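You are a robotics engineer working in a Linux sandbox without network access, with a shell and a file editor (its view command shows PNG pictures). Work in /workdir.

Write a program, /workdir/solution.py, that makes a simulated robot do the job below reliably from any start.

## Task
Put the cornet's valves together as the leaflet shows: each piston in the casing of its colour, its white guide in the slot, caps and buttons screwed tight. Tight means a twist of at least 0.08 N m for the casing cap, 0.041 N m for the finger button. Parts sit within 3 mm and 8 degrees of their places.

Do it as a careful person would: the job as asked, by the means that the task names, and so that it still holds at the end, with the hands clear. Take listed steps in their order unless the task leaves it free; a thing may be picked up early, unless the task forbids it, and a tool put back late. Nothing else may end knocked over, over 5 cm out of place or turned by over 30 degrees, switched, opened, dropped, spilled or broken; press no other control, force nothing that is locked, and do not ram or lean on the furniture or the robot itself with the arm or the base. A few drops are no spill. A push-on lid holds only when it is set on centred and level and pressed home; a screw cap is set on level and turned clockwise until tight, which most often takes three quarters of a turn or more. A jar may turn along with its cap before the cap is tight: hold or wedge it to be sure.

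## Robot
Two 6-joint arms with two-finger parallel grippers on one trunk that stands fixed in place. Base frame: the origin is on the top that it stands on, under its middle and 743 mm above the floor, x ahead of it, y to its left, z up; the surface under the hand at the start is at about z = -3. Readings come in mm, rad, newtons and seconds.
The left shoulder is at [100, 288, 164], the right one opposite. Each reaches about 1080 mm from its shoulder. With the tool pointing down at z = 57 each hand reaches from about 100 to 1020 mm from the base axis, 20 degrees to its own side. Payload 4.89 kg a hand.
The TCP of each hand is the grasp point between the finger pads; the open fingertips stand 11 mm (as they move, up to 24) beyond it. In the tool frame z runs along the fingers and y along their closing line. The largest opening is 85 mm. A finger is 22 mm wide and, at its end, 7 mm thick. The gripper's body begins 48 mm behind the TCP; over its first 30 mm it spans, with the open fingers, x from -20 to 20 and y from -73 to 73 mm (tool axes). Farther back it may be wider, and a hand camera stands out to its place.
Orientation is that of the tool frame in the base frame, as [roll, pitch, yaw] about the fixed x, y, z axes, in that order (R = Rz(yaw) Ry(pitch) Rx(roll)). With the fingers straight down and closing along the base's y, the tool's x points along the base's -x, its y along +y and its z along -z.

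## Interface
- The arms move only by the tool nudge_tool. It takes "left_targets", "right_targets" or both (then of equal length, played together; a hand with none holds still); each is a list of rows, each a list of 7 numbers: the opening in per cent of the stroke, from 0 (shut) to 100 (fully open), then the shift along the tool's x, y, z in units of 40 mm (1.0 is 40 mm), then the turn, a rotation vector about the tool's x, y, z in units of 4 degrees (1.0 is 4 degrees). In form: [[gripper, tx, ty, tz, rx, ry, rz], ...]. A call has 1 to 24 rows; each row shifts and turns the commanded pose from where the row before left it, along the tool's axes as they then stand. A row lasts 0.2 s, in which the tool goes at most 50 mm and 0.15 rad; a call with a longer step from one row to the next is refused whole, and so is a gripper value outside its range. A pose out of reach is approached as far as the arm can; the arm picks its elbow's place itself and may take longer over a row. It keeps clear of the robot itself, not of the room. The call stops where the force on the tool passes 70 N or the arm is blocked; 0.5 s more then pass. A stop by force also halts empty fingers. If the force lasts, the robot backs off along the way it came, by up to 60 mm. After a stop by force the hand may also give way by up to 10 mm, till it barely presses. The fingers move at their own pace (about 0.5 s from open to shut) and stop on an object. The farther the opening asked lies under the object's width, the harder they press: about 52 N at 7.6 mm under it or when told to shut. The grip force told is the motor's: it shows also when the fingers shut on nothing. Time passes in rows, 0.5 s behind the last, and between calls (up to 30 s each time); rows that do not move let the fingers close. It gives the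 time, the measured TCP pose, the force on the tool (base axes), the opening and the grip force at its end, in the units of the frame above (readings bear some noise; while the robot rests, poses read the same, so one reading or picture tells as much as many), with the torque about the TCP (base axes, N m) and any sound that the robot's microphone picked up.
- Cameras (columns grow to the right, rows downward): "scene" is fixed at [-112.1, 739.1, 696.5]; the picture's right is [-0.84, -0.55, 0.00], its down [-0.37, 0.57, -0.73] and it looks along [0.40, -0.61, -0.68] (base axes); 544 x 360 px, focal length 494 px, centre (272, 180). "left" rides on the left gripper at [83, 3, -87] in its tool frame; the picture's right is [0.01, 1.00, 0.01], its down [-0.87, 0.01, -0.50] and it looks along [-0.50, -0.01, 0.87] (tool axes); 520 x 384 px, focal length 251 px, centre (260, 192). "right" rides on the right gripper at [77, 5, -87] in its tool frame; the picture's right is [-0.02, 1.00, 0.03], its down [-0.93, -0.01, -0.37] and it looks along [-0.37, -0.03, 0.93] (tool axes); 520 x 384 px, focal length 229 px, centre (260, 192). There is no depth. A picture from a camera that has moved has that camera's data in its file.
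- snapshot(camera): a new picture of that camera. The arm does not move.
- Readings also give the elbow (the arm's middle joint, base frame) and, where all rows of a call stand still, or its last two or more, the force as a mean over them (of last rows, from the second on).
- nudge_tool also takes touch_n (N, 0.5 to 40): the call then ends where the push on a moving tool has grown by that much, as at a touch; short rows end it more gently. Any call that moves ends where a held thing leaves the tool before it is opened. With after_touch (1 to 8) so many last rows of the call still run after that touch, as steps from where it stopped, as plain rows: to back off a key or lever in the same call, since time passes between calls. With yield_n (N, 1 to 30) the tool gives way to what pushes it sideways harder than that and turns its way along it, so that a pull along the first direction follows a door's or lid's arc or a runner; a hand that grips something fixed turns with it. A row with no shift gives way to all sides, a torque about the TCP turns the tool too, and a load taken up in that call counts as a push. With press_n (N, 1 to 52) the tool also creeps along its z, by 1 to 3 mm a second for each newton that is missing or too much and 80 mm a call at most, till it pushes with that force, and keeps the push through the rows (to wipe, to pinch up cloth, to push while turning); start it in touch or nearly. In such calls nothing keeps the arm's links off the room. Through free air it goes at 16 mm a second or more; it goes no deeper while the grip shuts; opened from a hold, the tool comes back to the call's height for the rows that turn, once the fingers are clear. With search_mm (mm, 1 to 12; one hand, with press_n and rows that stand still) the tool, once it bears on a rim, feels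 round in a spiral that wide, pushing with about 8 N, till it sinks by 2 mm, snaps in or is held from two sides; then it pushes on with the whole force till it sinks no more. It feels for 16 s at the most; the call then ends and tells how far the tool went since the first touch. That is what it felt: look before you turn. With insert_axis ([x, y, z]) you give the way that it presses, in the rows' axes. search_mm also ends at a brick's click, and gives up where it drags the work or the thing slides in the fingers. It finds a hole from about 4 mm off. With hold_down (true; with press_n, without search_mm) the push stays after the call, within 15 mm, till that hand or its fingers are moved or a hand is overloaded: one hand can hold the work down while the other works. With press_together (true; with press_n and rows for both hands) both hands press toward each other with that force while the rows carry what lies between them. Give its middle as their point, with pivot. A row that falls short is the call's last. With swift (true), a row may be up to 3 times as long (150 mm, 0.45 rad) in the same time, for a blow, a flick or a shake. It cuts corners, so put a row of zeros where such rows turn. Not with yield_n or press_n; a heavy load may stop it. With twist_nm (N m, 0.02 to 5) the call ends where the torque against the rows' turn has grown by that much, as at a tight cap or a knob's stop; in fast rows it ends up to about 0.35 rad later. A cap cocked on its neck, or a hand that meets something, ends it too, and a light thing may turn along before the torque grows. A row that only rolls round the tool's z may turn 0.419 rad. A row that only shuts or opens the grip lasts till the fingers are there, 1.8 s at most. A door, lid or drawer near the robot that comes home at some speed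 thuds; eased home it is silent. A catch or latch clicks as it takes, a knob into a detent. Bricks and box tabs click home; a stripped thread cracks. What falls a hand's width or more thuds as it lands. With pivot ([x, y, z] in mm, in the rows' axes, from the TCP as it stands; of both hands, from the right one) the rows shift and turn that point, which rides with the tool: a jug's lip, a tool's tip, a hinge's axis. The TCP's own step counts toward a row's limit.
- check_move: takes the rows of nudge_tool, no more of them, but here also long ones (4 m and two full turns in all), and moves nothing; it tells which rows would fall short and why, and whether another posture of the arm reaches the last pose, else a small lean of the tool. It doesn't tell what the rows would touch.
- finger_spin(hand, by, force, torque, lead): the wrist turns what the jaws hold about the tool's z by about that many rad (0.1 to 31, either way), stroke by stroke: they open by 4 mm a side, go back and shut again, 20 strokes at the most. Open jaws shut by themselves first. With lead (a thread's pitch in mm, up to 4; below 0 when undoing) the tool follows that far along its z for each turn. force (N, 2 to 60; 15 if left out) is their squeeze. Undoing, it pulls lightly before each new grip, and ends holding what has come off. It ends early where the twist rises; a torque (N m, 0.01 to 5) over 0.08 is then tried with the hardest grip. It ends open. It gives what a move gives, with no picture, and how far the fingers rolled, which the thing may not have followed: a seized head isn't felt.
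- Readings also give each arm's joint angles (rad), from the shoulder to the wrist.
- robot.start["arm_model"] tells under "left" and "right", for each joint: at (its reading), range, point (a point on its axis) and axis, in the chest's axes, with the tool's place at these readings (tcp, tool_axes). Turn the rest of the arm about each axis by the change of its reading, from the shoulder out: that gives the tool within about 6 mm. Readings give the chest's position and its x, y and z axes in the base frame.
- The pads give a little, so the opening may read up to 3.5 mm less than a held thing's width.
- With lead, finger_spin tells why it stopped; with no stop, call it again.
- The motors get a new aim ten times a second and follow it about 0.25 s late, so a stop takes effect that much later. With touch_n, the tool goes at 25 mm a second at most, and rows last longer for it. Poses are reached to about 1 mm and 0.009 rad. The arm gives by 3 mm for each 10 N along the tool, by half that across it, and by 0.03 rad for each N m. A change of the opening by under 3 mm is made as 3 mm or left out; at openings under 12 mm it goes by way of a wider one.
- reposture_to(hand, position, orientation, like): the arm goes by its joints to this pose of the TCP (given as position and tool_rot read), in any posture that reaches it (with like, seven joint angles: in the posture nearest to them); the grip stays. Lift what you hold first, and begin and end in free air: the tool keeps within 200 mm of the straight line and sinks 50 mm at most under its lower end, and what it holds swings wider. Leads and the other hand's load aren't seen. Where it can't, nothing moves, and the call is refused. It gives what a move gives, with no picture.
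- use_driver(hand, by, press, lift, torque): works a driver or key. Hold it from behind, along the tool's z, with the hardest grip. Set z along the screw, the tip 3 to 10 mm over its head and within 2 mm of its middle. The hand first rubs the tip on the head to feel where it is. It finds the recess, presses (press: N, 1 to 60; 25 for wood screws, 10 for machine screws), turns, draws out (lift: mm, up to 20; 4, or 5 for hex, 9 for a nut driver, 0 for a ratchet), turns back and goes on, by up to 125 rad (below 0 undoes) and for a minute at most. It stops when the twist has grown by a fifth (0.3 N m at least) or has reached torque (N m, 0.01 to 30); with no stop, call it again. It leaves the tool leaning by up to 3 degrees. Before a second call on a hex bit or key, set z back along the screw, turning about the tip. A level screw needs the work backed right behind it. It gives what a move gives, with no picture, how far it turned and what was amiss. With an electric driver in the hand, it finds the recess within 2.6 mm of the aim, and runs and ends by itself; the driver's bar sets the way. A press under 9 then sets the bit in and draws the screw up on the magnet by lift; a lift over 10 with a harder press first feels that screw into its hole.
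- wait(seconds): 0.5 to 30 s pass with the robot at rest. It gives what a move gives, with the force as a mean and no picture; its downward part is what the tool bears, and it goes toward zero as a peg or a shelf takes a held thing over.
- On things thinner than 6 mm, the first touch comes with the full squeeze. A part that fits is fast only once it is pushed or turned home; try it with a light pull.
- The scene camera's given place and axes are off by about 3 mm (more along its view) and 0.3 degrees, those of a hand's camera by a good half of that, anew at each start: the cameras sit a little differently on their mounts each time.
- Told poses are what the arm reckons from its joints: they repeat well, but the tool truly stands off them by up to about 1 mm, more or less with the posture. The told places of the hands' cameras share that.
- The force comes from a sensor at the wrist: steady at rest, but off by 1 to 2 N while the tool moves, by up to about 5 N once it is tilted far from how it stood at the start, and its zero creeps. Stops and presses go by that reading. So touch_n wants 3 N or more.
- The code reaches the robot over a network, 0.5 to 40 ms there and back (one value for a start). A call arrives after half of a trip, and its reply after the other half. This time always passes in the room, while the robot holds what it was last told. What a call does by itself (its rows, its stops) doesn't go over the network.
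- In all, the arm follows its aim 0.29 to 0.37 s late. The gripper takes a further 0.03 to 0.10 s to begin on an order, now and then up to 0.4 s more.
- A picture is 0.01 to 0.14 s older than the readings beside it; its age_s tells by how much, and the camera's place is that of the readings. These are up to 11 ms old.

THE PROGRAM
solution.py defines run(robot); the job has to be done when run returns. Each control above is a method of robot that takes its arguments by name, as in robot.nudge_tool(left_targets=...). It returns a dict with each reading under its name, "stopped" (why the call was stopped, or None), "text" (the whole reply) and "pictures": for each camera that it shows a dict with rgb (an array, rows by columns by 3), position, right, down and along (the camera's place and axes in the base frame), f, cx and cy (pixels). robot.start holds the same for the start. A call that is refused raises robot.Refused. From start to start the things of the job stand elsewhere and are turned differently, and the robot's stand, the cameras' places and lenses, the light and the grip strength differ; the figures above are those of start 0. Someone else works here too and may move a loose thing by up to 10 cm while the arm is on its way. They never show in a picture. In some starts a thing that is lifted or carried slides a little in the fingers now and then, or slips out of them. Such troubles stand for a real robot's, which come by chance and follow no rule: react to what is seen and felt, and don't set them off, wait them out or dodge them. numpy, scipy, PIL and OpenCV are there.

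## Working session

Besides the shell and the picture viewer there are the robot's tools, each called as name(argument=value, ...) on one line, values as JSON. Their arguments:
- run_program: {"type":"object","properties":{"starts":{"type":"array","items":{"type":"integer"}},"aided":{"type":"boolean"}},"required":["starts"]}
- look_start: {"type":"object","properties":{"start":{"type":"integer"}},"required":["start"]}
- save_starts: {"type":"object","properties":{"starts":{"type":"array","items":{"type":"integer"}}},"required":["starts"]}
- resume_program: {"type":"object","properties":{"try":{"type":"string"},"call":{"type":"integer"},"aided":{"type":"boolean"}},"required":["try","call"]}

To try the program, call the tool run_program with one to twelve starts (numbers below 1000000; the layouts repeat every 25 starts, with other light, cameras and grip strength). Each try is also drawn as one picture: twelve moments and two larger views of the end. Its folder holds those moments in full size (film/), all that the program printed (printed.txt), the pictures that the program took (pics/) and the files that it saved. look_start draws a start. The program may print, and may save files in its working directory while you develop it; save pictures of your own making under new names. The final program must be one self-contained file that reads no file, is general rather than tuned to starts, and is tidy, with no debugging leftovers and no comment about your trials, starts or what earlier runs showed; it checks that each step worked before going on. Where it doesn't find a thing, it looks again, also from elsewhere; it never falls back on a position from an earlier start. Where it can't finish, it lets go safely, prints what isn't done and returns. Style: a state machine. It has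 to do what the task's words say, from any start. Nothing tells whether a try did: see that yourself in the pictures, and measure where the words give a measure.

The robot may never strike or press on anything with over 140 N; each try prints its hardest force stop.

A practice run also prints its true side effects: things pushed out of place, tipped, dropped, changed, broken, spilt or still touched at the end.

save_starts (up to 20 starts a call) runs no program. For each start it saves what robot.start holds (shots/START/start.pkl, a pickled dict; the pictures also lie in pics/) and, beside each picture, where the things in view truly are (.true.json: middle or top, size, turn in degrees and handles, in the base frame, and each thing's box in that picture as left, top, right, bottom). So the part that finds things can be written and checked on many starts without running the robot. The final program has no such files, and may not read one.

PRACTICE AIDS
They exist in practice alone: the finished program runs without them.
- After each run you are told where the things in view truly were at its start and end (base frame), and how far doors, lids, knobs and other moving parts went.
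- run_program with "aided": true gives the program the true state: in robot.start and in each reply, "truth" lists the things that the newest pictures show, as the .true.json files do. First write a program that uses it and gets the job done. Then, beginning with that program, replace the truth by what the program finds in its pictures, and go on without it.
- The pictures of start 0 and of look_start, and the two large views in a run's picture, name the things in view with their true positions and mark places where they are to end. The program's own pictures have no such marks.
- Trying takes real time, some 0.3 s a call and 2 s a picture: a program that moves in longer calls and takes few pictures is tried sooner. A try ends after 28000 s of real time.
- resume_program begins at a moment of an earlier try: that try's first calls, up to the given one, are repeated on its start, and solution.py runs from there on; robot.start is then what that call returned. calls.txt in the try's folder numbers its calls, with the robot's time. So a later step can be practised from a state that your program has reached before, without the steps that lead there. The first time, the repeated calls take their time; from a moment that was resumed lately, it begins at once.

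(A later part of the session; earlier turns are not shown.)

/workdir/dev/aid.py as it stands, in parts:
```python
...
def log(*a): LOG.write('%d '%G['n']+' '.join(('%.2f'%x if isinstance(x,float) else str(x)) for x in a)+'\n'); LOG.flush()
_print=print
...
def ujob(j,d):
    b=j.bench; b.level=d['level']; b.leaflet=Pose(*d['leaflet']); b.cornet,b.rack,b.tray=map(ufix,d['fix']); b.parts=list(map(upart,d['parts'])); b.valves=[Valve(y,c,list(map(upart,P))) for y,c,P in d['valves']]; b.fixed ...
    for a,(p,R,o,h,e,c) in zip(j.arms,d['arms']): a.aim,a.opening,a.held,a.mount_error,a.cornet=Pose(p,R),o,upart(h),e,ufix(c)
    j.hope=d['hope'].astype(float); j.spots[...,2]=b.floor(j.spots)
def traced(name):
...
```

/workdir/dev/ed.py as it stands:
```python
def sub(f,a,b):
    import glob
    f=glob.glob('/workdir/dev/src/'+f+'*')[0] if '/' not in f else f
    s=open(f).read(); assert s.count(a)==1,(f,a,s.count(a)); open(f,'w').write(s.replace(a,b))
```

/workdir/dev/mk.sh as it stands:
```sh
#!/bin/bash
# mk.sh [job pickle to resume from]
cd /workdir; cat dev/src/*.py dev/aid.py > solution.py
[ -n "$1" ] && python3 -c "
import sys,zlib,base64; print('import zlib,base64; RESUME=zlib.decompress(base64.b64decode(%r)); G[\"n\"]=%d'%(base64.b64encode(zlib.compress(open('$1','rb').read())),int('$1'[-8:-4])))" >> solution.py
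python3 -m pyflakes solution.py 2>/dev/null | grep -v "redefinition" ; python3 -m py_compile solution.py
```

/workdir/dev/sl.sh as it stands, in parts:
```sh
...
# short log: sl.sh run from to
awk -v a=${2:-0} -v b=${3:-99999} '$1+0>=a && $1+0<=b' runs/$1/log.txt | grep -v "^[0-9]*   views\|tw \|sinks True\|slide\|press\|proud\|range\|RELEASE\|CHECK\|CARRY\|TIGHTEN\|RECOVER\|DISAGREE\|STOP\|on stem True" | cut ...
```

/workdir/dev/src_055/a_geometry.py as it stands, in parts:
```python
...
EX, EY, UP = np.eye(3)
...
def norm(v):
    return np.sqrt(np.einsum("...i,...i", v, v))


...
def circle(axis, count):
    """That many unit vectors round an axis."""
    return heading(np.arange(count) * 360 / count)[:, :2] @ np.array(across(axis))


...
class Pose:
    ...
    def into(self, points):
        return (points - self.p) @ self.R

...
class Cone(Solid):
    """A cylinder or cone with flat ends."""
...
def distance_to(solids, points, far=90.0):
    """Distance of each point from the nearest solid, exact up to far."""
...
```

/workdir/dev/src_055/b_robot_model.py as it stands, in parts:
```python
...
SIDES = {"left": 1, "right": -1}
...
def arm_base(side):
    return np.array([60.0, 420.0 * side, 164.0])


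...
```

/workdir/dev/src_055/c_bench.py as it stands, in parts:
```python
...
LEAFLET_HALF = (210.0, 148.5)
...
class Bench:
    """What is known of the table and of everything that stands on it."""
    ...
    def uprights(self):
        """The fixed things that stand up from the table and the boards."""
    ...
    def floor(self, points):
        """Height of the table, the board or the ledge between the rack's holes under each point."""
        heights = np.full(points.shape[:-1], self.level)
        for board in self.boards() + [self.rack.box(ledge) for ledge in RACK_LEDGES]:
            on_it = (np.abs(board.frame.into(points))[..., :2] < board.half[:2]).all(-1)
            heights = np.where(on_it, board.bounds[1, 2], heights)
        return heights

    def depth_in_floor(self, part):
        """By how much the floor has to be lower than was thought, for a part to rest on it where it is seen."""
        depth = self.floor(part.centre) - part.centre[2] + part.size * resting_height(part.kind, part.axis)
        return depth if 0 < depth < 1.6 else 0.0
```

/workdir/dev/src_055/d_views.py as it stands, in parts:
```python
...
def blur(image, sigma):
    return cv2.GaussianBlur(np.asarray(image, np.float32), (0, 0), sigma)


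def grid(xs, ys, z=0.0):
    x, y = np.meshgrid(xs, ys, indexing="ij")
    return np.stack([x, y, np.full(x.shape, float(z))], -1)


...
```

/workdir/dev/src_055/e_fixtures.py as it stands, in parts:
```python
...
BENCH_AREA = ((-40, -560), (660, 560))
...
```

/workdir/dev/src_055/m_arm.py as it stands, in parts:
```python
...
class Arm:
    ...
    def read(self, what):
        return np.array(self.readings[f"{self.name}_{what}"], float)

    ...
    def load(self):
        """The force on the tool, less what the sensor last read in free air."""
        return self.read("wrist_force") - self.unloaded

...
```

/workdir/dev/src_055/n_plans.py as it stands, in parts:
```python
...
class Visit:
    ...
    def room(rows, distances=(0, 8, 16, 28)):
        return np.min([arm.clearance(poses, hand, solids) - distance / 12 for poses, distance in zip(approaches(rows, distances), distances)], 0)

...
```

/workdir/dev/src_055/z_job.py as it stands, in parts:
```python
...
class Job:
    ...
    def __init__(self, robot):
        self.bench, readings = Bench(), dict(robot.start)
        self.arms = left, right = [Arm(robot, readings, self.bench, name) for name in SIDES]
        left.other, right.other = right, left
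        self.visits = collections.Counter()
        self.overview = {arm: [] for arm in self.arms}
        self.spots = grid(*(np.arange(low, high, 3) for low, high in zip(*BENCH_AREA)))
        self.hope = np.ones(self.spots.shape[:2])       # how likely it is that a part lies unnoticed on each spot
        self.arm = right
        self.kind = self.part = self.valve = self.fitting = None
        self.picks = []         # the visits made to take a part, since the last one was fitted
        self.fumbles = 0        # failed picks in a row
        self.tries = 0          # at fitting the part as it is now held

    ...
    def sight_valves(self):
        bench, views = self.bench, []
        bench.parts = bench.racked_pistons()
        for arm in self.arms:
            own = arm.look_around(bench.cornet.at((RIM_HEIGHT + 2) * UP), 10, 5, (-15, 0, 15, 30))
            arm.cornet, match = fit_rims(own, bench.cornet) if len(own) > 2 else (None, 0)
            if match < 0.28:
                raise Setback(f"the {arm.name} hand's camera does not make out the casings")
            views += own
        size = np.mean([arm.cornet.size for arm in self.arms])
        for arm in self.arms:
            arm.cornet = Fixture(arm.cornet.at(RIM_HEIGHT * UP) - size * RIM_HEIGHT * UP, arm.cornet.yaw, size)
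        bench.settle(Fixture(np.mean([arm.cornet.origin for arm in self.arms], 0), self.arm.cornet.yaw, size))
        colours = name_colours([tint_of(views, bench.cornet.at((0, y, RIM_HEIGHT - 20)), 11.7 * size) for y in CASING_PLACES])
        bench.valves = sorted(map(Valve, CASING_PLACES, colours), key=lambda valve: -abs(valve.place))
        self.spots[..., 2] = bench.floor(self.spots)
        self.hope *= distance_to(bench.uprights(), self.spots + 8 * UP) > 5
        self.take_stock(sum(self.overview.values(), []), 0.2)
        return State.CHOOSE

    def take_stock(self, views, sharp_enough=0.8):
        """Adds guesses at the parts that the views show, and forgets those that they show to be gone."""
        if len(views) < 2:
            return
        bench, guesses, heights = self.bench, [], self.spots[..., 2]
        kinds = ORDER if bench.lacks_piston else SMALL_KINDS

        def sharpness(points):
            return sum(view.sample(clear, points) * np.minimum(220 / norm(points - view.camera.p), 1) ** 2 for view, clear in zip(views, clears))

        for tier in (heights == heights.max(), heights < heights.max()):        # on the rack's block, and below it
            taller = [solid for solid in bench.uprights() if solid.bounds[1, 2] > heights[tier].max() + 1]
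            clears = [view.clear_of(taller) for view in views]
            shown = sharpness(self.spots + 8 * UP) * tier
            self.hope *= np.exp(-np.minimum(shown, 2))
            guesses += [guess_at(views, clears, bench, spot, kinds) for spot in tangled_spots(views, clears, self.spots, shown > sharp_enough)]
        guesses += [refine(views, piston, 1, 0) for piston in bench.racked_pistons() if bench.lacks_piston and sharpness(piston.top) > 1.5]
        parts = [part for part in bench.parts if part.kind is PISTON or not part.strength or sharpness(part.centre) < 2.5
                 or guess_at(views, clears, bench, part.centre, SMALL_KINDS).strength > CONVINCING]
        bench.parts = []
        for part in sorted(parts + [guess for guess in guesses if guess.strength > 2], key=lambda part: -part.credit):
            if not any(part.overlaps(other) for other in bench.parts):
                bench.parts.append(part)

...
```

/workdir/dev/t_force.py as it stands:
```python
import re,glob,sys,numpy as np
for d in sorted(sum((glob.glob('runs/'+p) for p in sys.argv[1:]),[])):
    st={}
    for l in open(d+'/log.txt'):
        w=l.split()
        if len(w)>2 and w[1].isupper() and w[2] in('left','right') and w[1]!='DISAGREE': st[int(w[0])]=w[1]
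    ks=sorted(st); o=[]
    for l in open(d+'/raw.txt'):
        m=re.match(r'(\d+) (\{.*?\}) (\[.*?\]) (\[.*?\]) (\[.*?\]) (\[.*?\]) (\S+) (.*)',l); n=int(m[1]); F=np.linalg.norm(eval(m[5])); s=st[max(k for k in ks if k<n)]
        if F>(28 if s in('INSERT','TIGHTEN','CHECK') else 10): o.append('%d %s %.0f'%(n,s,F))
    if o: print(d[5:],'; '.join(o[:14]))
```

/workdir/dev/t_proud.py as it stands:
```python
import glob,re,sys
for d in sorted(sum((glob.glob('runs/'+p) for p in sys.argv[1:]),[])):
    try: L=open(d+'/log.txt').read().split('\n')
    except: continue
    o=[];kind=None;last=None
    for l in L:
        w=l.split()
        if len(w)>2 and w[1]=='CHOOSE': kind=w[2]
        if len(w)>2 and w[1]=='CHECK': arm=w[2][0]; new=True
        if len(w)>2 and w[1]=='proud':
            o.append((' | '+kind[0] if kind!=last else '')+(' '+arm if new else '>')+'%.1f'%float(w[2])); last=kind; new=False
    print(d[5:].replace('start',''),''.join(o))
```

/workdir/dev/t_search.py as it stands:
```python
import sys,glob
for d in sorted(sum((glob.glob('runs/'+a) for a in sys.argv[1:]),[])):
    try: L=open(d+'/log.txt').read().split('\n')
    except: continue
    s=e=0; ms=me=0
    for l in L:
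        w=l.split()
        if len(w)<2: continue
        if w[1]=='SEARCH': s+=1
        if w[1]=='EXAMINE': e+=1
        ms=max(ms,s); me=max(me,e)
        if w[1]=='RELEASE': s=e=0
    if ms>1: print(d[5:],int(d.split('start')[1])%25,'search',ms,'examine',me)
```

View /workdir/dev/m.png

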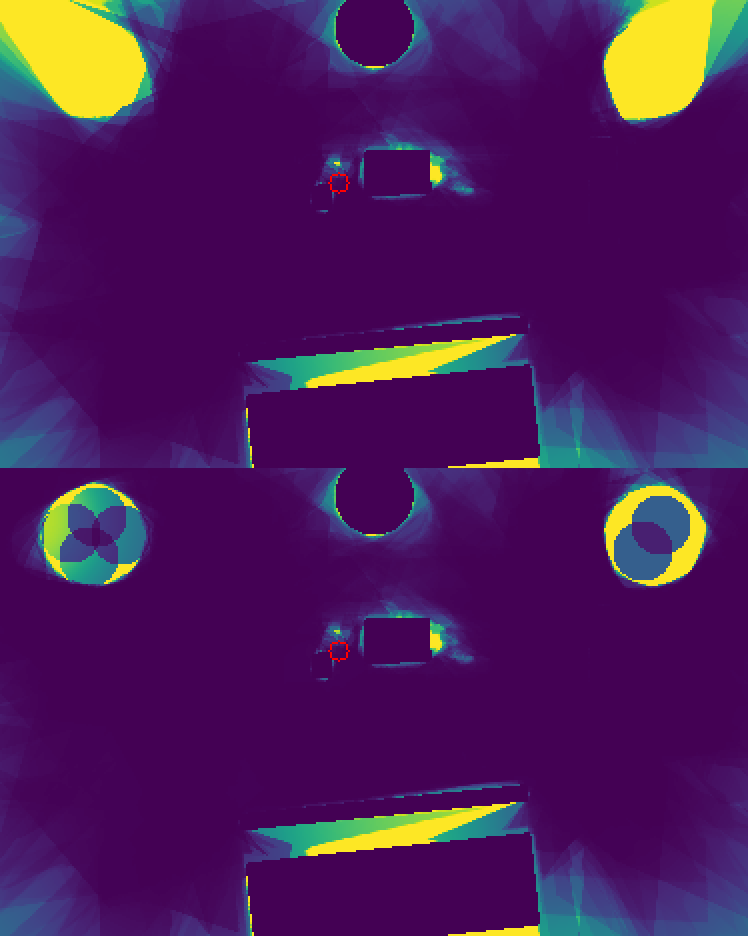

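```bash
cd /workdir && cat dev/src/b_robot_model.py | head -50; grep -n "def distance_to(" -A14 dev/src/a_geometry.py; grep -n "def blur" -A4 dev/src/*.py; grep -n "class Cone" -A22 dev/src/a_geometry.py
```

```text
# ------------------------------------------------------------------------------------- robot model

SIDES = {"left": 1, "right": -1}
UPPER_ARM, FOREARM, WRIST_ASIDE, WRIST_LINK, TOOL_LENGTH = 425.0, 392.0, 134.0, 100.0, 242.0
JOINT_LOW = np.array([-2.9, -1.6, 0.3, -1.1, 0.35, -3.0])
JOINT_HIGH = np.array([2.9, 1.9, 2.82, 4.7, 2.8, 3.0])
JOINT_STEP = math.radians(0.1)
FULL_OPENING = 85.0
PAD_HALF_WIDTH, PAD_THICKNESS, PAD_GIVE = 11.0, 7.3, 0.9
MAST = (np.array([0.0, 0.0, 70.0]), np.array([-175.0, 0.0, 860.0]), 22)
CAMERA_PLACE = np.array([80.0, 3.0, -87.0])


def arm_base(side):
    return np.array([60.0, 420.0 * side, 164.0])


def joint_angles(side, tool):
    """Inverse kinematics with the elbow up; NaN where a pose is out of reach."""
    z, x = tool.R[..., 2], tool.R[..., 0]
    wrist = tool.p - TOOL_LENGTH * z - arm_base(side)
    with np.errstate(invalid="ignore"):
        swing = bearing(wrist) + side * np.degrees(np.arcsin(WRIST_ASIDE / norm(wrist[..., :2])))
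        ahead = heading(swing)
        inward = -side * np.cross(UP, ahead)
        link = unit(side * np.cross(inward, z))
        reach = wrist - WRIST_LINK * link
        a, c = dot(reach, ahead), reach[..., 2]
        elbow = np.arccos((a * a + c * c - UPPER_ARM ** 2 - FOREARM ** 2) / (2 * UPPER_ARM * FOREARM))
    shoulder = np.arctan2(a, c) - np.arctan2(FOREARM * np.sin(elbow), UPPER_ARM + FOREARM * np.cos(elbow))
    bend = shoulder + elbow - np.arctan2(-link[..., 2], dot(link, ahead))
    roll = -side * np.arctan2(dot(np.cross(-link, x), z), dot(-link, x))
    return np.stack([-side * np.radians(swing), shoulder, elbow, bend, np.arccos(np.clip(dot(z, inward), -1, 1)), roll], -1)


def arm_shape(side, joints):
    """Forward kinematics: the tool's pose, and the links as (start, end, radius) from the base out."""
    swing, shoulder, elbow, bend, tip, roll = np.moveaxis(joints[..., None], -2, 0)
    ahead = heading(np.degrees(-side * swing[..., 0]))
    inward = -side * np.cross(UP, ahead)
    base = arm_base(side) + 0 * ahead
    knee = base + UPPER_ARM * (np.sin(shoulder) * ahead + np.cos(shoulder) * UP)
    cuff = knee + FOREARM * (np.sin(shoulder + elbow) * ahead + np.cos(shoulder + elbow) * UP)
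    link = np.cos(shoulder + elbow - bend) * ahead - np.sin(shoulder + elbow - bend) * UP
    wrist = cuff + WRIST_ASIDE * inward + WRIST_LINK * link
    z = np.cos(tip) * inward + np.sin(tip) * side * np.cross(link, inward)
    x = -np.cos(roll) * link + side * np.sin(roll) * np.cross(z, link)
    links = [(base - 170 * UP, base + 20 * UP, 62), (base + 38 * inward, base + 158 * inward, 52),
178:def distance_to(solids, points, far=90.0):
179-    """Distance of each point from the nearest solid, exact up to far."""
180-    flat = points.reshape(-1, 3)
181-    x, y, z = np.ascontiguousarray(flat.T)
182-    nearest = np.full(len(flat), far)
183-    bounds = np.reshape([solid.bounds for solid in solids], (-1, 2, 3)) + [[-far], [far]]
184-    in_range = ((bounds[:, 0] < flat.max(0, initial=-np.inf)) & (bounds[:, 1] > flat.min(0, initial=np.inf))).all(-1)
185-    for solid, (low, high) in itertools.compress(zip(solids, bounds), in_range):
186-        near = np.flatnonzero((z < high[2]) & (z > low[2]) & (x > low[0]) & (x < high[0]) & (y > low[1]) & (y < high[1]))
187-        if len(near):
188-            nearest[near] = np.minimum(nearest[near], solid.distance(flat[near]))
189-    return nearest.reshape(points.shape[:-1])
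190-
191-
192-def distance_to_segment(points, start, end):
dev/src/d_views.py:101:def blur(image, sigma):
dev/src/d_views.py-102-    return cv2.GaussianBlur(np.asarray(image, np.float32), (0, 0), sigma)
dev/src/d_views.py-103-
dev/src/d_views.py-104-
dev/src/d_views.py-105-def grid(xs, ys, z=0.0):
157:class Cone(Solid):
158-    """A cylinder or cone with flat ends."""
159-
160-    def __init__(self, start, end, radius, end_radius=None):
161-        self.start, end = np.asarray(start, float), np.asarray(end, float)
162-        self.axis, self.length = unit(end - self.start), norm(end - self.start)
163-        self.radius = radius
164-        end_radius = radius if end_radius is None else end_radius
165-        self.slope = (end_radius - radius) / self.length
166-        ring = circle(self.axis, 16)
167-        self.hull = np.r_[self.start + radius * ring, end + end_radius * ring]
168-
169-    def distance(self, points):
170-        offset = points - self.start
171-        along = offset @ self.axis
172-        radial = np.sqrt(np.maximum(dot(offset, offset) - along ** 2, 0))
173-        side = (radial - self.radius - self.slope * np.clip(along, 0, self.length)) / math.hypot(1, self.slope)
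174-        ends = np.maximum(-along, along - self.length)
175-        return np.hypot(np.maximum(side, 0), np.maximum(ends, 0)) + np.minimum(np.maximum(side, ends), 0)
176-
177-
178-def distance_to(solids, points, far=90.0):
179-    """Distance of each point from the nearest solid, exact up to far."""
```

```bash
cd /workdir/dev && PYTHONPATH=. python3 - <<'E'
from ed import sub
sub('c_','''    def depth_in_floor(self, part):''','''    def room_at(self, spots):
        """How far each spot of the floor is from the uprights and the arms' feet. Behind the leaflet there is no room."""
        feet = [Cone(arm_base(side) * [1, 1, -1], arm_base(side), 75) for side in SIDES.values()]
        aside, _, behind = np.moveaxis(self.leaflet.into(spots), -1, 0)
        return distance_to(self.uprights() + feet, spots + 8 * UP) * ((np.abs(aside) > LEAFLET_HALF[0]) | (behind < 0))

    def depth_in_floor(self, part):''')
sub('z_','''        self.hope = np.ones(self.spots.shape[:2])       # how likely it is that a part lies unnoticed on each spot
''','''        self.hope = None        # how likely it is that a part lies unnoticed on each spot
        self.plainness = None   # how much a look at each spot counts; amid clutter a part is easily overlooked
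''')
sub('z_','''        self.hope *= distance_to(bench.uprights(), self.spots + 8 * UP) > 5
''','''        room = bench.room_at(self.spots)
        self.hope = (room > 5) / (1 + (norm(self.spots - bench.cornet.origin) / 300) ** 2)
        self.plainness = np.clip(room / 60, 0.3, 1)
''')
sub('z_','''np.exp(-np.minimum(shown, 2))''','''np.exp(-np.minimum(shown, 2) * self.plainness)''')
sub('./aid.py','''j.spots[...,2]=b.floor(j.spots)''','''j.spots[...,2]=b.floor(j.spots); j.plainness=np.clip(b.room_at(j.spots)/60,.3,1)''')
E
cd /workdir; cat > dev/inj2.py <<'E'

_u=ujob
def ujob(j,d):
    _u(j,d); b=j.bench
    j.hope=np.maximum(j.hope,1e-7)**j.plainness*(b.room_at(j.spots)>5)/(1+(norm(j.spots-b.cornet.origin)/300)**2)
    b.parts=[p for p in b.parts if norm(p.centre[:2]-[233,-52])>25]
E
OMP_NUM_THREADS=1 python3 - <<'E'
import pickle,numpy as np,cv2,glob,os,types
src=''.join(open(f).read() for f in sorted(glob.glob('dev/src/*.py'))+['dev/aid.py','dev/inj2.py']); d=pickle.load(open('runs/056_start124/job0938.pkl','rb')); d0=pickle.load(open(sorted(glob.glob('runs/056_start124/job*.pkl'))[0],'rb')); os.chdir('/tmp'); exec(src)
ims=[]
for d in (d0,d):
    j=types.SimpleNamespace(bench=Bench(),arms=[],spots=grid(*(np.arange(low, high, 3) for low, high in zip(*BENCH_AREA))))
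    ujob(j,d); h=j.hope; spots=j.spots
    i=np.unravel_index(np.argmin(norm(spots[...,:2]-[233,-52])),h.shape)
    w=blur(h,12)*h**.3
    _print(h[i],w[i],w.max(),spots.reshape(-1,3)[w.argmax()])
    im=cv2.applyColorMap((np.clip(h,0,1)**.5*255).astype(np.uint8),cv2.COLORMAP_VIRIDIS); cv2.circle(im,(int(i[1]),int(i[0])),5,(0,0,255),1); ims.append(cv2.resize(im,None,fx=2,fy=2,interpolation=0))
cv2.imwrite('/workdir/dev/m.png',np.vstack(ims))
E
```

```text
0.8147047814406924 0.5173564685638319 0.5582162624671048 [215.  -65.    5.2]
0.24179839727477467 0.11704648550504303 0.28199028292339284 [215.   97.    5.2]
```

View /workdir/dev/m.png

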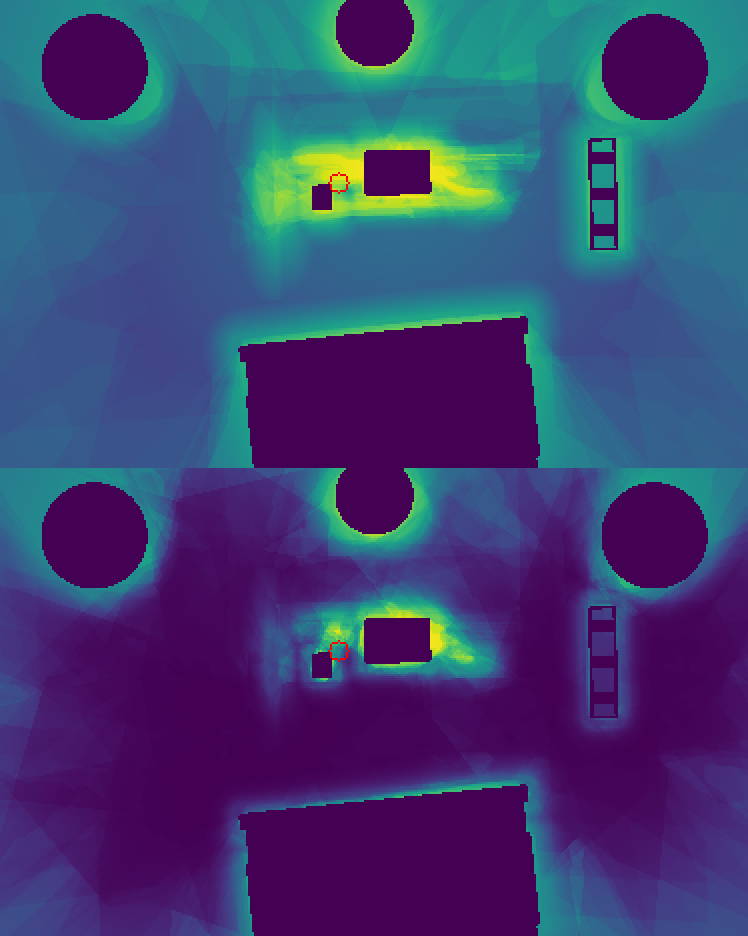

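```bash
cd /workdir && dev/mk.sh runs/056_start124/job0938.pkl && cat dev/inj2.py >> solution.py; python3 -m py_compile solution.py
```

```text
(no output)
```

resume_program(try="056_start124", call=938, aided=true)

```text
start 124: the program ran to its end; ended at 3096 s after 694 calls; force stops 0; side effects: none; picture: runs/057_start124/film.png
truly, at the start (base frame, mm): red piston middle [249.0, 343.0, 52.0], turned -54.0 degrees; valve spring middle [217.0, 406.0, 0.0], turned -175.0 degrees; green piston middle [194.0, 342.0, 52.0], turned -139.0 degrees; valve spring middle [394.0, 300.0, 11.0], turned 148.0 degrees; blue piston middle [305.0, 345.0, 52.0], turned -69.0 degrees; casing cap middle [418.0, -185.0, -2.0], turned -81.0 degrees; casing cap middle [397.0, -46.0, -2.0], turned 52.0 degrees; leaflet middle [556.0, 24.0, 126.0], turned -84.0 degrees
truly, at the end (base frame, mm): casing cap middle [218.0, 8.0, 126.0], turned -66.0 degrees; finger button middle [217.0, 35.0, 154.0], turned 82.0 degrees; casing cap middle [217.0, 61.0, 126.0], turned 52.0 degrees; finger button middle [217.0, 61.0, 154.0], turned 28.0 degrees; casing cap middle [217.0, 35.0, 126.0], turned -59.0 degrees; finger button middle [218.0, 8.0, 154.0], turned -95.0 degrees
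Setback: no hand gets at the button.
The valves are put together.
```

```bash
cd /workdir && grep "SEARCH\|views\|  rec\|PICK\|!!" runs/057_start124/log.txt | sed 's/| true.*//; s/ t[0-9]* cpu.*//' | awk '/SEARCH/{s="S"; next} {print s,$0; s=""}' | cut -c1-90
```

```text
 956   views left 4 [171.6 363.5   9.1] 
 956   rec cap[182.9 362.3  16.3] T92 s-2 
S 974   views left 4 [215.   97.   15.2] 
S 996   views right 4 [203.  -17.   15.2] 
S 1014   views right 4 [-19.  -65.    3.3] 
 1032   views right 4 [194.2 -16.3  25.2] 
 1032   rec spring[201.6 -13.2  13.4] T90 s-2 
S 1052   views right 4 [ -22.  -530.     3.3] 
 1068   views right 4 [ -36.4 -511.7   -0.4] 
 1068   rec button[ -35.9 -512.7   -0.3] T52 s10 
 1084   views left 4 [ -36.4 -511.7   -0.4] 
 1084   rec button[ -36.2 -512.5   -0.4] T52 s9 
 1084 PICK right
 1084 !! Setback: no hand gets at the button.
 1103   views right 4 [ 207.  -298.8   10.2] 
 1103   rec button[ 211.9 -291.7   10. ] T89 s-2 
 1126   views right 4 [  40.4 -527.7    4.1] 
 1126   rec button[  39.6 -525.6    0.9] T52 s-2 
S 1142   views right 4 [  77.  -512.     3.3] 
S 1159   views right 4 [ -25.  -398.     3.3] 
 1175   views right 4 [ -20.6 -428.1    6.9] 
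 1175   rec button[ -24.6 -417.7    1.1] T52 s-2 
S 1191   views right 4 [ 113.  -482.     3.3] 
S 1207   views left 3 [-34.  493.    3.3] 
 1223   views left 4 [-34.6 512.5  -0.6] 
 1223   rec button[-36.  512.4  -0.6] T52 s6 
 1239   views right 4 [-34.6 512.5  -0.6] 
 1239   rec button[-36.  512.6  -0.6] T51 s6 
 1257   views left 4 [184.3 380.4   3.9] 
 1257   rec button[182.5 390.4   1.5] T1 s-6 
 1274   views left 4 [147.9 340.    0.5] 
 1274   rec button[154.7 345.    8.8] T51 s-3 
 1291   views left 4 [106.4 538.7   2.8] 
 1291   rec button[108.6 548.1  -0.9] T0 s-6 
 1311   views right 4 [ 149.4 -509.     1.1] 
 1311   rec button[ 158.5 -507.9   -0. ] T46 s-1 
S 1330   views left 4 [239.  322.   11.2] 
 1354   views right 4 [  61.3 -521.1    6.5] 
 1354   rec button[  64.1 -525.4    2. ] T51 s-4 
S 1374   views left 4 [128.  370.    3.3] 
 1391   views left 4 [211.4 363.1  15.8] 
 1391   rec cap[210.6 363.5  15.9] T90 s13 
 1411   views right 4 [211.4 363.1  15.8] 
 1411   rec cap[211.6 363.7  16.5] T89 s6 
 1432   views left 4 [236.1 363.9  15.6] 
 1432   rec cap[233.6 364.   16.5] T90 s2 
 1451   views left 4 [10.6 65.5  1. ] 
 1451   rec button[ 7.6 64.9  6.4] T51 s-1 
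 1470   views right 4 [212.9 344.6  34.2] 
 1470   rec button[210.9 336.2  36.1] T0 s-1 
S 1490   views left 4 [647.  274.    3.3] 
S 1510   views right 4 [233.  -80.   15.2] 
 1528   views right 4 [233.4 -52.   11.1] 
 1528   rec button[233.1 -51.8  11.4] T0 s29 
 1528 PICK right
 1561   views right 4 [380.  -60.    0.2] 
 1561   rec button[379.8 -59.    0.1] T0 s37 
 1561 PICK right
 1623 !! The green valve's button is tight at 0.15 N m.
 1632 !! The valves are put together.
```

```bash
cd /workdir; cp -r dev/src dev/src_058; dev/mk.sh
```

```text
(no output)
```

run_program(starts=[113,114,115,116,117,118,119,120,122], aided=true)

```text
start 113: the program ran to its end; ended at 2222 s after 1196 calls; force stops 0; side effects: none; picture: runs/058_start113/film.png
truly, at the start (base frame, mm): red piston middle [358.0, 342.0, 51.0], turned -58.0 degrees; valve spring middle [258.0, 474.0, 11.0], turned 143.0 degrees; green piston middle [302.0, 346.0, 51.0], turned -143.0 degrees; casing cap middle [386.0, -180.0, -2.0], turned -9.0 degrees; leaflet middle [560.0, 144.0, 125.0], turned -88.0 degrees
truly, at the end (base frame, mm): red piston middle [248.0, 67.0, 105.0], turned -99.0 degrees; casing cap middle [246.0, 13.0, 126.0], turned -32.0 degrees; finger button middle [246.0, 13.0, 154.0], turned -48.0 degrees; casing cap middle [249.0, 67.0, 126.0], turned 25.0 degrees; finger button middle [247.0, 40.0, 154.0], turned -146.0 degrees; casing cap middle [247.0, 40.0, 126.0], turned 63.0 degrees; finger button middle [249.0, 66.0, 154.0], turned -48.0 degrees
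Setback: the button does not go to its seat in the red valve.
The valves are put together.

start 114: the program ran to its end; ended at 2296 s after 1187 calls; force stops 0; side effects: none; picture: runs/058_start114/film.png
truly, at the start (base frame, mm): valve spring middle [386.0, 157.0, 10.0], turned 163.0 degrees; red piston middle [250.0, 283.0, 50.0], turned -52.0 degrees; valve spring middle [130.0, 26.0, 10.0], turned -167.0 degrees; green piston middle [304.0, 288.0, 50.0], turned -137.0 degrees; valve spring middle [330.0, 55.0, 10.0], turned 28.0 degrees; blue piston middle [196.0, 280.0, 50.0], turned -67.0 degrees; casing cap middle [345.0, -47.0, -3.0], turned -33.0 degrees; finger button middle [175.0, -261.0, 0.0], turned -80.0 degrees; casing cap middle [313.0, -237.0, 2.0], turned -95.0 degrees; finger button middle [334.0, -111.0, -1.0], turned -149.0 degrees; casing cap middle [404.0, -8.0, -3.0], turned -124.0 degrees; finger button middle [362.0, -275.0, 7.0], turned 20.0 degrees; leaflet middle [574.0, -6.0, 125.0], turned -83.0 degrees
truly, at the end (base frame, mm): casing cap middle [228.0, 1.0, 123.0], turned -118.0 degrees; finger button middle [230.0, -26.0, 150.0], turned -68.0 degrees; casing cap middle [230.0, -26.0, 123.0], turned 98.0 degrees; finger button middle [228.0, 1.0, 150.0], turned 70.0 degrees; casing cap middle [231.0, -52.0, 123.0], turned -89.0 degrees; finger button middle [231.0, -52.0, 150.0], turned 66.0 degrees
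Setback: the left arm was stopped on its way: stopped in row 8 (left hand): the held thing left the tool; the commanded pose is now the measured one.
Setback: the button is not where it was seen.
The valves are put together.

start 115: the program ran to its end; ended at 1932 s after 989 calls; force stops 0; side effects: none; picture: runs/058_start115/film.png
truly, at the start (base frame, mm): red piston middle [201.0, 260.0, 45.0], turned -50.0 degrees; valve spring middle [404.0, 340.0, 7.0], turned 118.0 degrees; green piston middle [251.0, 265.0, 45.0], turned -135.0 degrees; blue piston middle [303.0, 269.0, 45.0], turned -65.0 degrees; casing cap middle [439.0, -75.0, -5.0], turned -117.0 degrees; casing cap middle [144.0, -121.0, -5.0], turned -89.0 degrees; casing cap middle [387.0, -173.0, -5.0], turned 172.0 degrees; leaflet middle [579.0, -29.0, 123.0], turned -88.0 degrees
truly, at the end (base frame, mm): casing cap middle [241.0, -68.0, 114.0], turned 59.0 degrees; finger button middle [241.0, -68.0, 140.0], turned 142.0 degrees; casing cap middle [239.0, -43.0, 114.0], turned 140.0 degrees; finger button middle [237.0, -19.0, 140.0], turned 12.0 degrees; casing cap middle [237.0, -18.0, 114.0], turned -72.0 degrees; finger button middle [239.0, -43.0, 140.0], turned -99.0 degrees
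The valves are put together.

start 116: the program ran to its end; ended at 2015 s after 1030 calls; force stops 0; side effects: none; picture: runs/058_start116/film.png
truly, at the start (base frame, mm): valve spring middle [328.0, -40.0, 18.0], turned -84.0 degrees; red piston middle [250.0, 250.0, 60.0], turned -61.0 degrees; green piston middle [306.0, 245.0, 60.0], turned -146.0 degrees; blue piston middle [363.0, 238.0, 60.0], turned -76.0 degrees; casing cap middle [358.0, -106.0, 5.0], turned 1.0 degrees; finger button middle [280.0, -275.0, 7.0], turned -82.0 degrees; casing cap middle [385.0, -236.0, 5.0], turned 107.0 degrees; finger button middle [190.0, -337.0, 15.0], turned 124.0 degrees; casing cap middle [390.0, -16.0, 5.0], turned 112.0 degrees; leaflet middle [566.0, -63.0, 132.0], turned -97.0 degrees
truly, at the end (base frame, mm): casing cap middle [238.0, -31.0, 137.0], turned 107.0 degrees; finger button middle [232.0, -86.0, 165.0], turned -26.0 degrees; casing cap middle [235.0, -58.0, 137.0], turned -147.0 degrees; finger button middle [235.0, -59.0, 165.0], turned -72.0 degrees; casing cap middle [232.0, -86.0, 137.0], turned -126.0 degrees; finger button middle [238.0, -31.0, 165.0], turned 146.0 degrees
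Setback: the right arm was stopped on its way: stopped in row 4 (right hand): the held thing left the tool; the commanded pose is now the measured one.
The valves are put together.

start 117: the program ran to its end; ended at 2081 s after 1075 calls; force stops 0; side effects: none; picture: runs/058_start117/film.png
truly, at the start (base frame, mm): valve spring middle [166.0, 236.0, 27.0], turned -179.0 degrees; red piston middle [194.0, 277.0, 62.0], turned -48.0 degrees; valve spring middle [351.0, -114.0, 19.0], turned -75.0 degrees; green piston middle [310.0, 292.0, 62.0], turned -133.0 degrees; blue piston middle [253.0, 284.0, 62.0], turned -63.0 degrees; casing cap middle [384.0, -310.0, 13.0], turned -129.0 degrees; finger button middle [127.0, -98.0, 7.0], turned -111.0 degrees; casing cap middle [77.0, -234.0, 5.0], turned 59.0 degrees; finger button middle [196.0, 57.0, 20.0], turned 146.0 degrees; casing cap middle [149.0, -79.0, 5.0], turned 41.0 degrees; finger button middle [393.0, -366.0, 15.0], turned 34.0 degrees; leaflet middle [565.0, 48.0, 132.0], turned -73.0 degrees; earplug case middle [817.0, 472.0, 10.0], turned 178.0 degrees
truly, at the end (base frame, mm): casing cap middle [248.0, -28.0, 142.0], turned 142.0 degrees; finger button middle [248.0, -28.0, 172.0], turned 172.0 degrees; casing cap middle [251.0, -56.0, 142.0], turned -61.0 degrees; finger button middle [251.0, -57.0, 172.0], turned 127.0 degrees; casing cap middle [245.0, 1.0, 142.0], turned -19.0 degrees; finger button middle [245.0, 0.0, 172.0], turned -17.0 degrees
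The valves are put together.

start 118: the program ran to its end; ended at 1729 s after 928 calls; force stops 0; side effects: none; picture: runs/058_start118/film.png
truly, at the start (base frame, mm): red piston middle [312.0, 279.0, 50.0], turned -59.0 degrees; valve spring middle [480.0, 314.0, 10.0], turned -177.0 degrees; green piston middle [367.0, 277.0, 50.0], turned -144.0 degrees; valve spring middle [404.0, 136.0, 10.0], turned -122.0 degrees; blue piston middle [257.0, 283.0, 50.0], turned -74.0 degrees; casing cap middle [128.0, -265.0, -3.0], turned -12.0 degrees; casing cap middle [560.0, -308.0, -3.0], turned 6.0 degrees; casing cap middle [368.0, -450.0, -3.0], turned -44.0 degrees; finger button middle [388.0, -396.0, -1.0], turned 53.0 degrees; leaflet middle [535.0, -5.0, 124.0], turned -95.0 degrees
truly, at the end (base frame, mm): casing cap middle [254.0, 2.0, 125.0], turned 59.0 degrees; finger button middle [252.0, -25.0, 152.0], turned 7.0 degrees; casing cap middle [252.0, -25.0, 125.0], turned -178.0 degrees; finger button middle [250.0, -51.0, 152.0], turned 170.0 degrees; casing cap middle [250.0, -51.0, 125.0], turned 162.0 degrees; finger button middle [254.0, 2.0, 152.0], turned -135.0 degrees
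The valves are put together.

start 119: the program ran to its end; ended at 2025 s after 1011 calls; force stops 0; side effects: none; picture: runs/058_start119/film.png
truly, at the start (base frame, mm): valve spring middle [224.0, 147.0, 12.0], turned 175.0 degrees; red piston middle [314.0, 254.0, 56.0], turned -56.0 degrees; valve spring middle [315.0, 332.0, 12.0], turned 159.0 degrees; green piston middle [195.0, 256.0, 56.0], turned -141.0 degrees; valve spring middle [88.0, 168.0, 12.0], turned -21.0 degrees; blue piston middle [255.0, 254.0, 56.0], turned -71.0 degrees; casing cap middle [364.0, -469.0, -2.0], turned 121.0 degrees; finger button middle [288.0, -131.0, 0.0], turned -92.0 degrees; finger button middle [361.0, -205.0, 0.0], turned -11.0 degrees; casing cap middle [359.0, -167.0, -2.0], turned -17.0 degrees; finger button middle [326.0, -80.0, 0.0], turned -106.0 degrees; leaflet middle [535.0, -68.0, 125.0], turned -99.0 degrees
truly, at the end (base frame, mm): casing cap middle [211.0, -54.0, 136.0], turned -109.0 degrees; finger button middle [210.0, -83.0, 166.0], turned 132.0 degrees; casing cap middle [210.0, -83.0, 136.0], turned 45.0 degrees; finger button middle [210.0, -55.0, 166.0], turned 120.0 degrees; casing cap middle [211.0, -26.0, 136.0], turned -77.0 degrees; finger button middle [211.0, -26.0, 166.0], turned 144.0 degrees
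Setback: the left arm was stopped on its way: stopped in row 6 (left hand): the held thing left the tool; the commanded pose is now the measured one.
The valves are put together.

start 120: the program ran to its end; ended at 1969 s after 1019 calls; force stops 0; side effects: none; picture: runs/058_start120/film.png
truly, at the start (base frame, mm): valve spring middle [411.0, 226.0, 7.0], turned -166.0 degrees; red piston middle [344.0, 329.0, 45.0], turned -61.0 degrees; valve spring middle [434.0, 342.0, 7.0], turned 51.0 degrees; green piston middle [292.0, 336.0, 45.0], turned -146.0 degrees; valve spring middle [429.0, 132.0, 7.0], turned 167.0 degrees; blue piston middle [242.0, 340.0, 45.0], turned -76.0 degrees; casing cap middle [129.0, 48.0, -5.0], turned -31.0 degrees; finger button middle [355.0, -201.0, -3.0], turned 56.0 degrees; casing cap middle [186.0, -192.0, 3.0], turned 27.0 degrees; finger button middle [137.0, -146.0, -3.0], turned -149.0 degrees; casing cap middle [410.0, -268.0, -5.0], turned 63.0 degrees; finger button middle [179.0, -312.0, 5.0], turned 151.0 degrees; leaflet middle [564.0, 12.0, 123.0], turned -93.0 degrees
truly, at the end (base frame, mm): casing cap middle [219.0, 10.0, 115.0], turned -112.0 degrees; finger button middle [224.0, 60.0, 141.0], turned 119.0 degrees; casing cap middle [224.0, 60.0, 115.0], turned -24.0 degrees; finger button middle [222.0, 35.0, 141.0], turned -160.0 degrees; casing cap middle [222.0, 35.0, 115.0], turned 132.0 degrees; finger button middle [219.0, 10.0, 141.0], turned 110.0 degrees
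The valves are put together.

start 122: the program ran to its end; ended at 1837 s after 962 calls; force stops 0; side effects: none; picture: runs/058_start122/film.png
truly, at the start (base frame, mm): red piston middle [248.0, 275.0, 58.0], turned -58.0 degrees; green piston middle [304.0, 273.0, 58.0], turned -143.0 degrees; blue piston middle [193.0, 278.0, 58.0], turned -73.0 degrees; casing cap middle [319.0, -267.0, 8.0], turned -168.0 degrees; finger button middle [361.0, -280.0, 5.0], turned -31.0 degrees; casing cap middle [304.0, 10.0, 3.0], turned 54.0 degrees; leaflet middle [479.0, 23.0, 131.0], turned -100.0 degrees
truly, at the end (base frame, mm): casing cap middle [193.0, -31.0, 133.0], turned -6.0 degrees; finger button middle [194.0, -4.0, 162.0], turned 137.0 degrees; casing cap middle [192.0, -58.0, 133.0], turned 133.0 degrees; finger button middle [193.0, -31.0, 162.0], turned -106.0 degrees; casing cap middle [194.0, -4.0, 133.0], turned -149.0 degrees; finger button middle [192.0, -58.0, 162.0], turned -18.0 degrees
The valves are put together.
```

```bash
cd /workdir; cat > dev/audit.sh <<'E'
#!/bin/bash
cd /workdir; python3 dev/t_proud.py "$1*"; python3 dev/t_force.py "$1*"; for d in runs/$1*; do echo ${d#runs/} $(grep screwed $d/log.txt | awk '{printf "%d/%s ",$3,$4}'); done; python3 dev/t_search.py "$1*"
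E
chmod +x dev/audit.sh; dev/audit.sh 058; n=$(grep "does not go" runs/058_start113/log.txt | cut -d' ' -f1); awk -v n=$n '$1+0>=n-140 && $1+0<=n+60' runs/058_start113/log.txt | grep -v "press\|views" | cut -c1-120 | awk '/sinks False/{c++; if(c>8&&c%5) next} {print}'
```

```text
058_113  | p l-0.8 l-0.5 l-0.7 | c r-0.8 l-0.6 r-0.7 | b l-1.9 l-1.7 r-2.2
058_114  | p l-0.8 l-1.0 l-1.1 | c r-0.3>-0.4 r-0.5 r-0.3>-0.3 | b r-1.6 r-1.9 l-1.9
058_115  | p l-0.8 l-0.7 l-0.9 | c r-0.6 r-0.9 r-0.8 | b l-1.8 r-2.1 r-2.0
058_116  | p l-0.8 l-0.8 l-0.9 | c r-0.6 r-0.7 r-0.7 | b l-2.0 l-2.1 l-1.9
058_117  | p l-1.1 l-1.1 l-0.8 | c r-1.1 l-0.9 r-1.2 | b r-2.4 l-2.4 r-2.5
058_118  | p l-1.0 l-0.9 l-1.1 | c l-1.0 r-0.4 r-0.6 | b r-1.8 r-1.8 l-2.3
058_119  | p l-1.1 l-1.1 l-1.1 | c r-0.4 l-1.0 l-1.0 | b r-1.6 r-1.8 r-1.8
058_120  | p l0.8>-0.7 l-0.5 l-0.3 | c r-0.3>-0.3 l-0.1>-0.1 r-0.3>-0.3 | b r-1.8 l-1.6 l-1.7
058_122  | p l-0.8 l-0.8 l-0.9 | c l-0.8 l-0.6 r-0.9 | b r-2.1 l-1.9 l-1.9
058_start113 762/0.40 753/0.27 769/0.48 744/0.12 748/0.12 754/0.12
058_start114 717/0.47 719/0.21 727/0.37 711/0.16 695/0.23 724/0.14
058_start115 569/0.38 581/0.22 593/0.35 566/0.17 553/0.12 582/0.22
058_start116 601/0.24 606/0.26 618/0.33 594/0.24 597/0.16 608/0.16
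058_start117 796/0.30 797/0.25 807/0.29 831/0.18 793/0.19 809/0.18
058_start118 602/0.19 604/0.20 618/0.27 605/0.12 592/0.12 598/0.12
058_start119 730/0.38 732/0.36 742/0.43 721/0.15 729/0.19 736/0.20
058_start120 703/0.24 709/0.23 720/0.24 700/0.12 704/0.24 709/0.16
058_start122 586/0.23 585/0.27 600/0.26 583/0.14 566/0.12 600/0.19
058_start114 14 search 4 examine 3
783   sinks False to 22.30 at 25.0* [0. 0.] 0.00 [-0.6  0.   0.5]
787   sinks False to 22.30 at 25.1* [-0.1 -1.2] 0.00 [0.  0.2 0.2]
791   sinks False to 22.30 at 25.2* [ 1.  -0.7] 0.00 [-0.3  0.8  0.2]
795   sinks False to 22.30 at 25.1* [1.1 0.5] 0.00 [-0.4  0.   0.5]
799   sinks False to 22.30 at 25.1* [0.1 1.2] 0.00 [-0.4  0.   0.1]
803   sinks False to 22.30 at 25.0* [-1.   0.7] 0.00 [-0.3  0.5  0.3]
807   sinks False to 22.30 at 25.2* [-1.1 -0.5] 0.00 [0.2 1.2 0.2]
811   sinks False to 22.30 at 26.4* [-0.1 -2.4] 0.00 [-0.6  0.3  0.2]
819   sinks False to 22.30 at 26.4* [ 2.  -1.3] 0.00 [-0.3  0.1  0.1]
839   sinks False to 22.30 at 26.3* [-1.1  2.1] 0.00 [-0.6  0.2  0.6]
859   sinks False to 22.30 at 26.2* [-0.2 -3.6] 0.00 [-0.6  0.5  0.6]
879   sinks False to 22.30 at 26.3* [3.5 0.8] 0.00 [-0.3  0.2  0.5]
899   sinks False to 22.30 at 26.3* [-1.7  3.2] 0.00 [-0.4  0.5  0.3]
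919   sinks False to 22.30 at 26.2* [-2.6 -2.5] 0.00 [-0.6  0.2  0.1]
923 !! Setback: the button does not go to its seat in the red valve.
923 RECOVER right t1613 cpu101 mem501
924 SET_DOWN right t1615 cpu101 mem501
929 CHOOSE button red button[ 136.4 -265.8   -0.6] T1 s49
929 EXAMINE left t1629 cpu101 mem501
955   rec button[ 136.6 -266.    -0.7] T0 s47 | true finger button [0.4 0.  0.7] T0 Y58.0
955 PICK left t1677 cpu111 mem501
960   close True 16.70 16.84 25.0 [-0.7  0.8  0. ]
961 CARRY left t1693 cpu111 mem501
963 INSERT left t1697 cpu111 mem501
965   sinks True to 22.30 at 22.7* [0. 0.] 0.00 [0.2 0.5 0.6]
969   on stem True
969 TIGHTEN left t1706 cpu111 mem501
969   range 45
970   range 45
```

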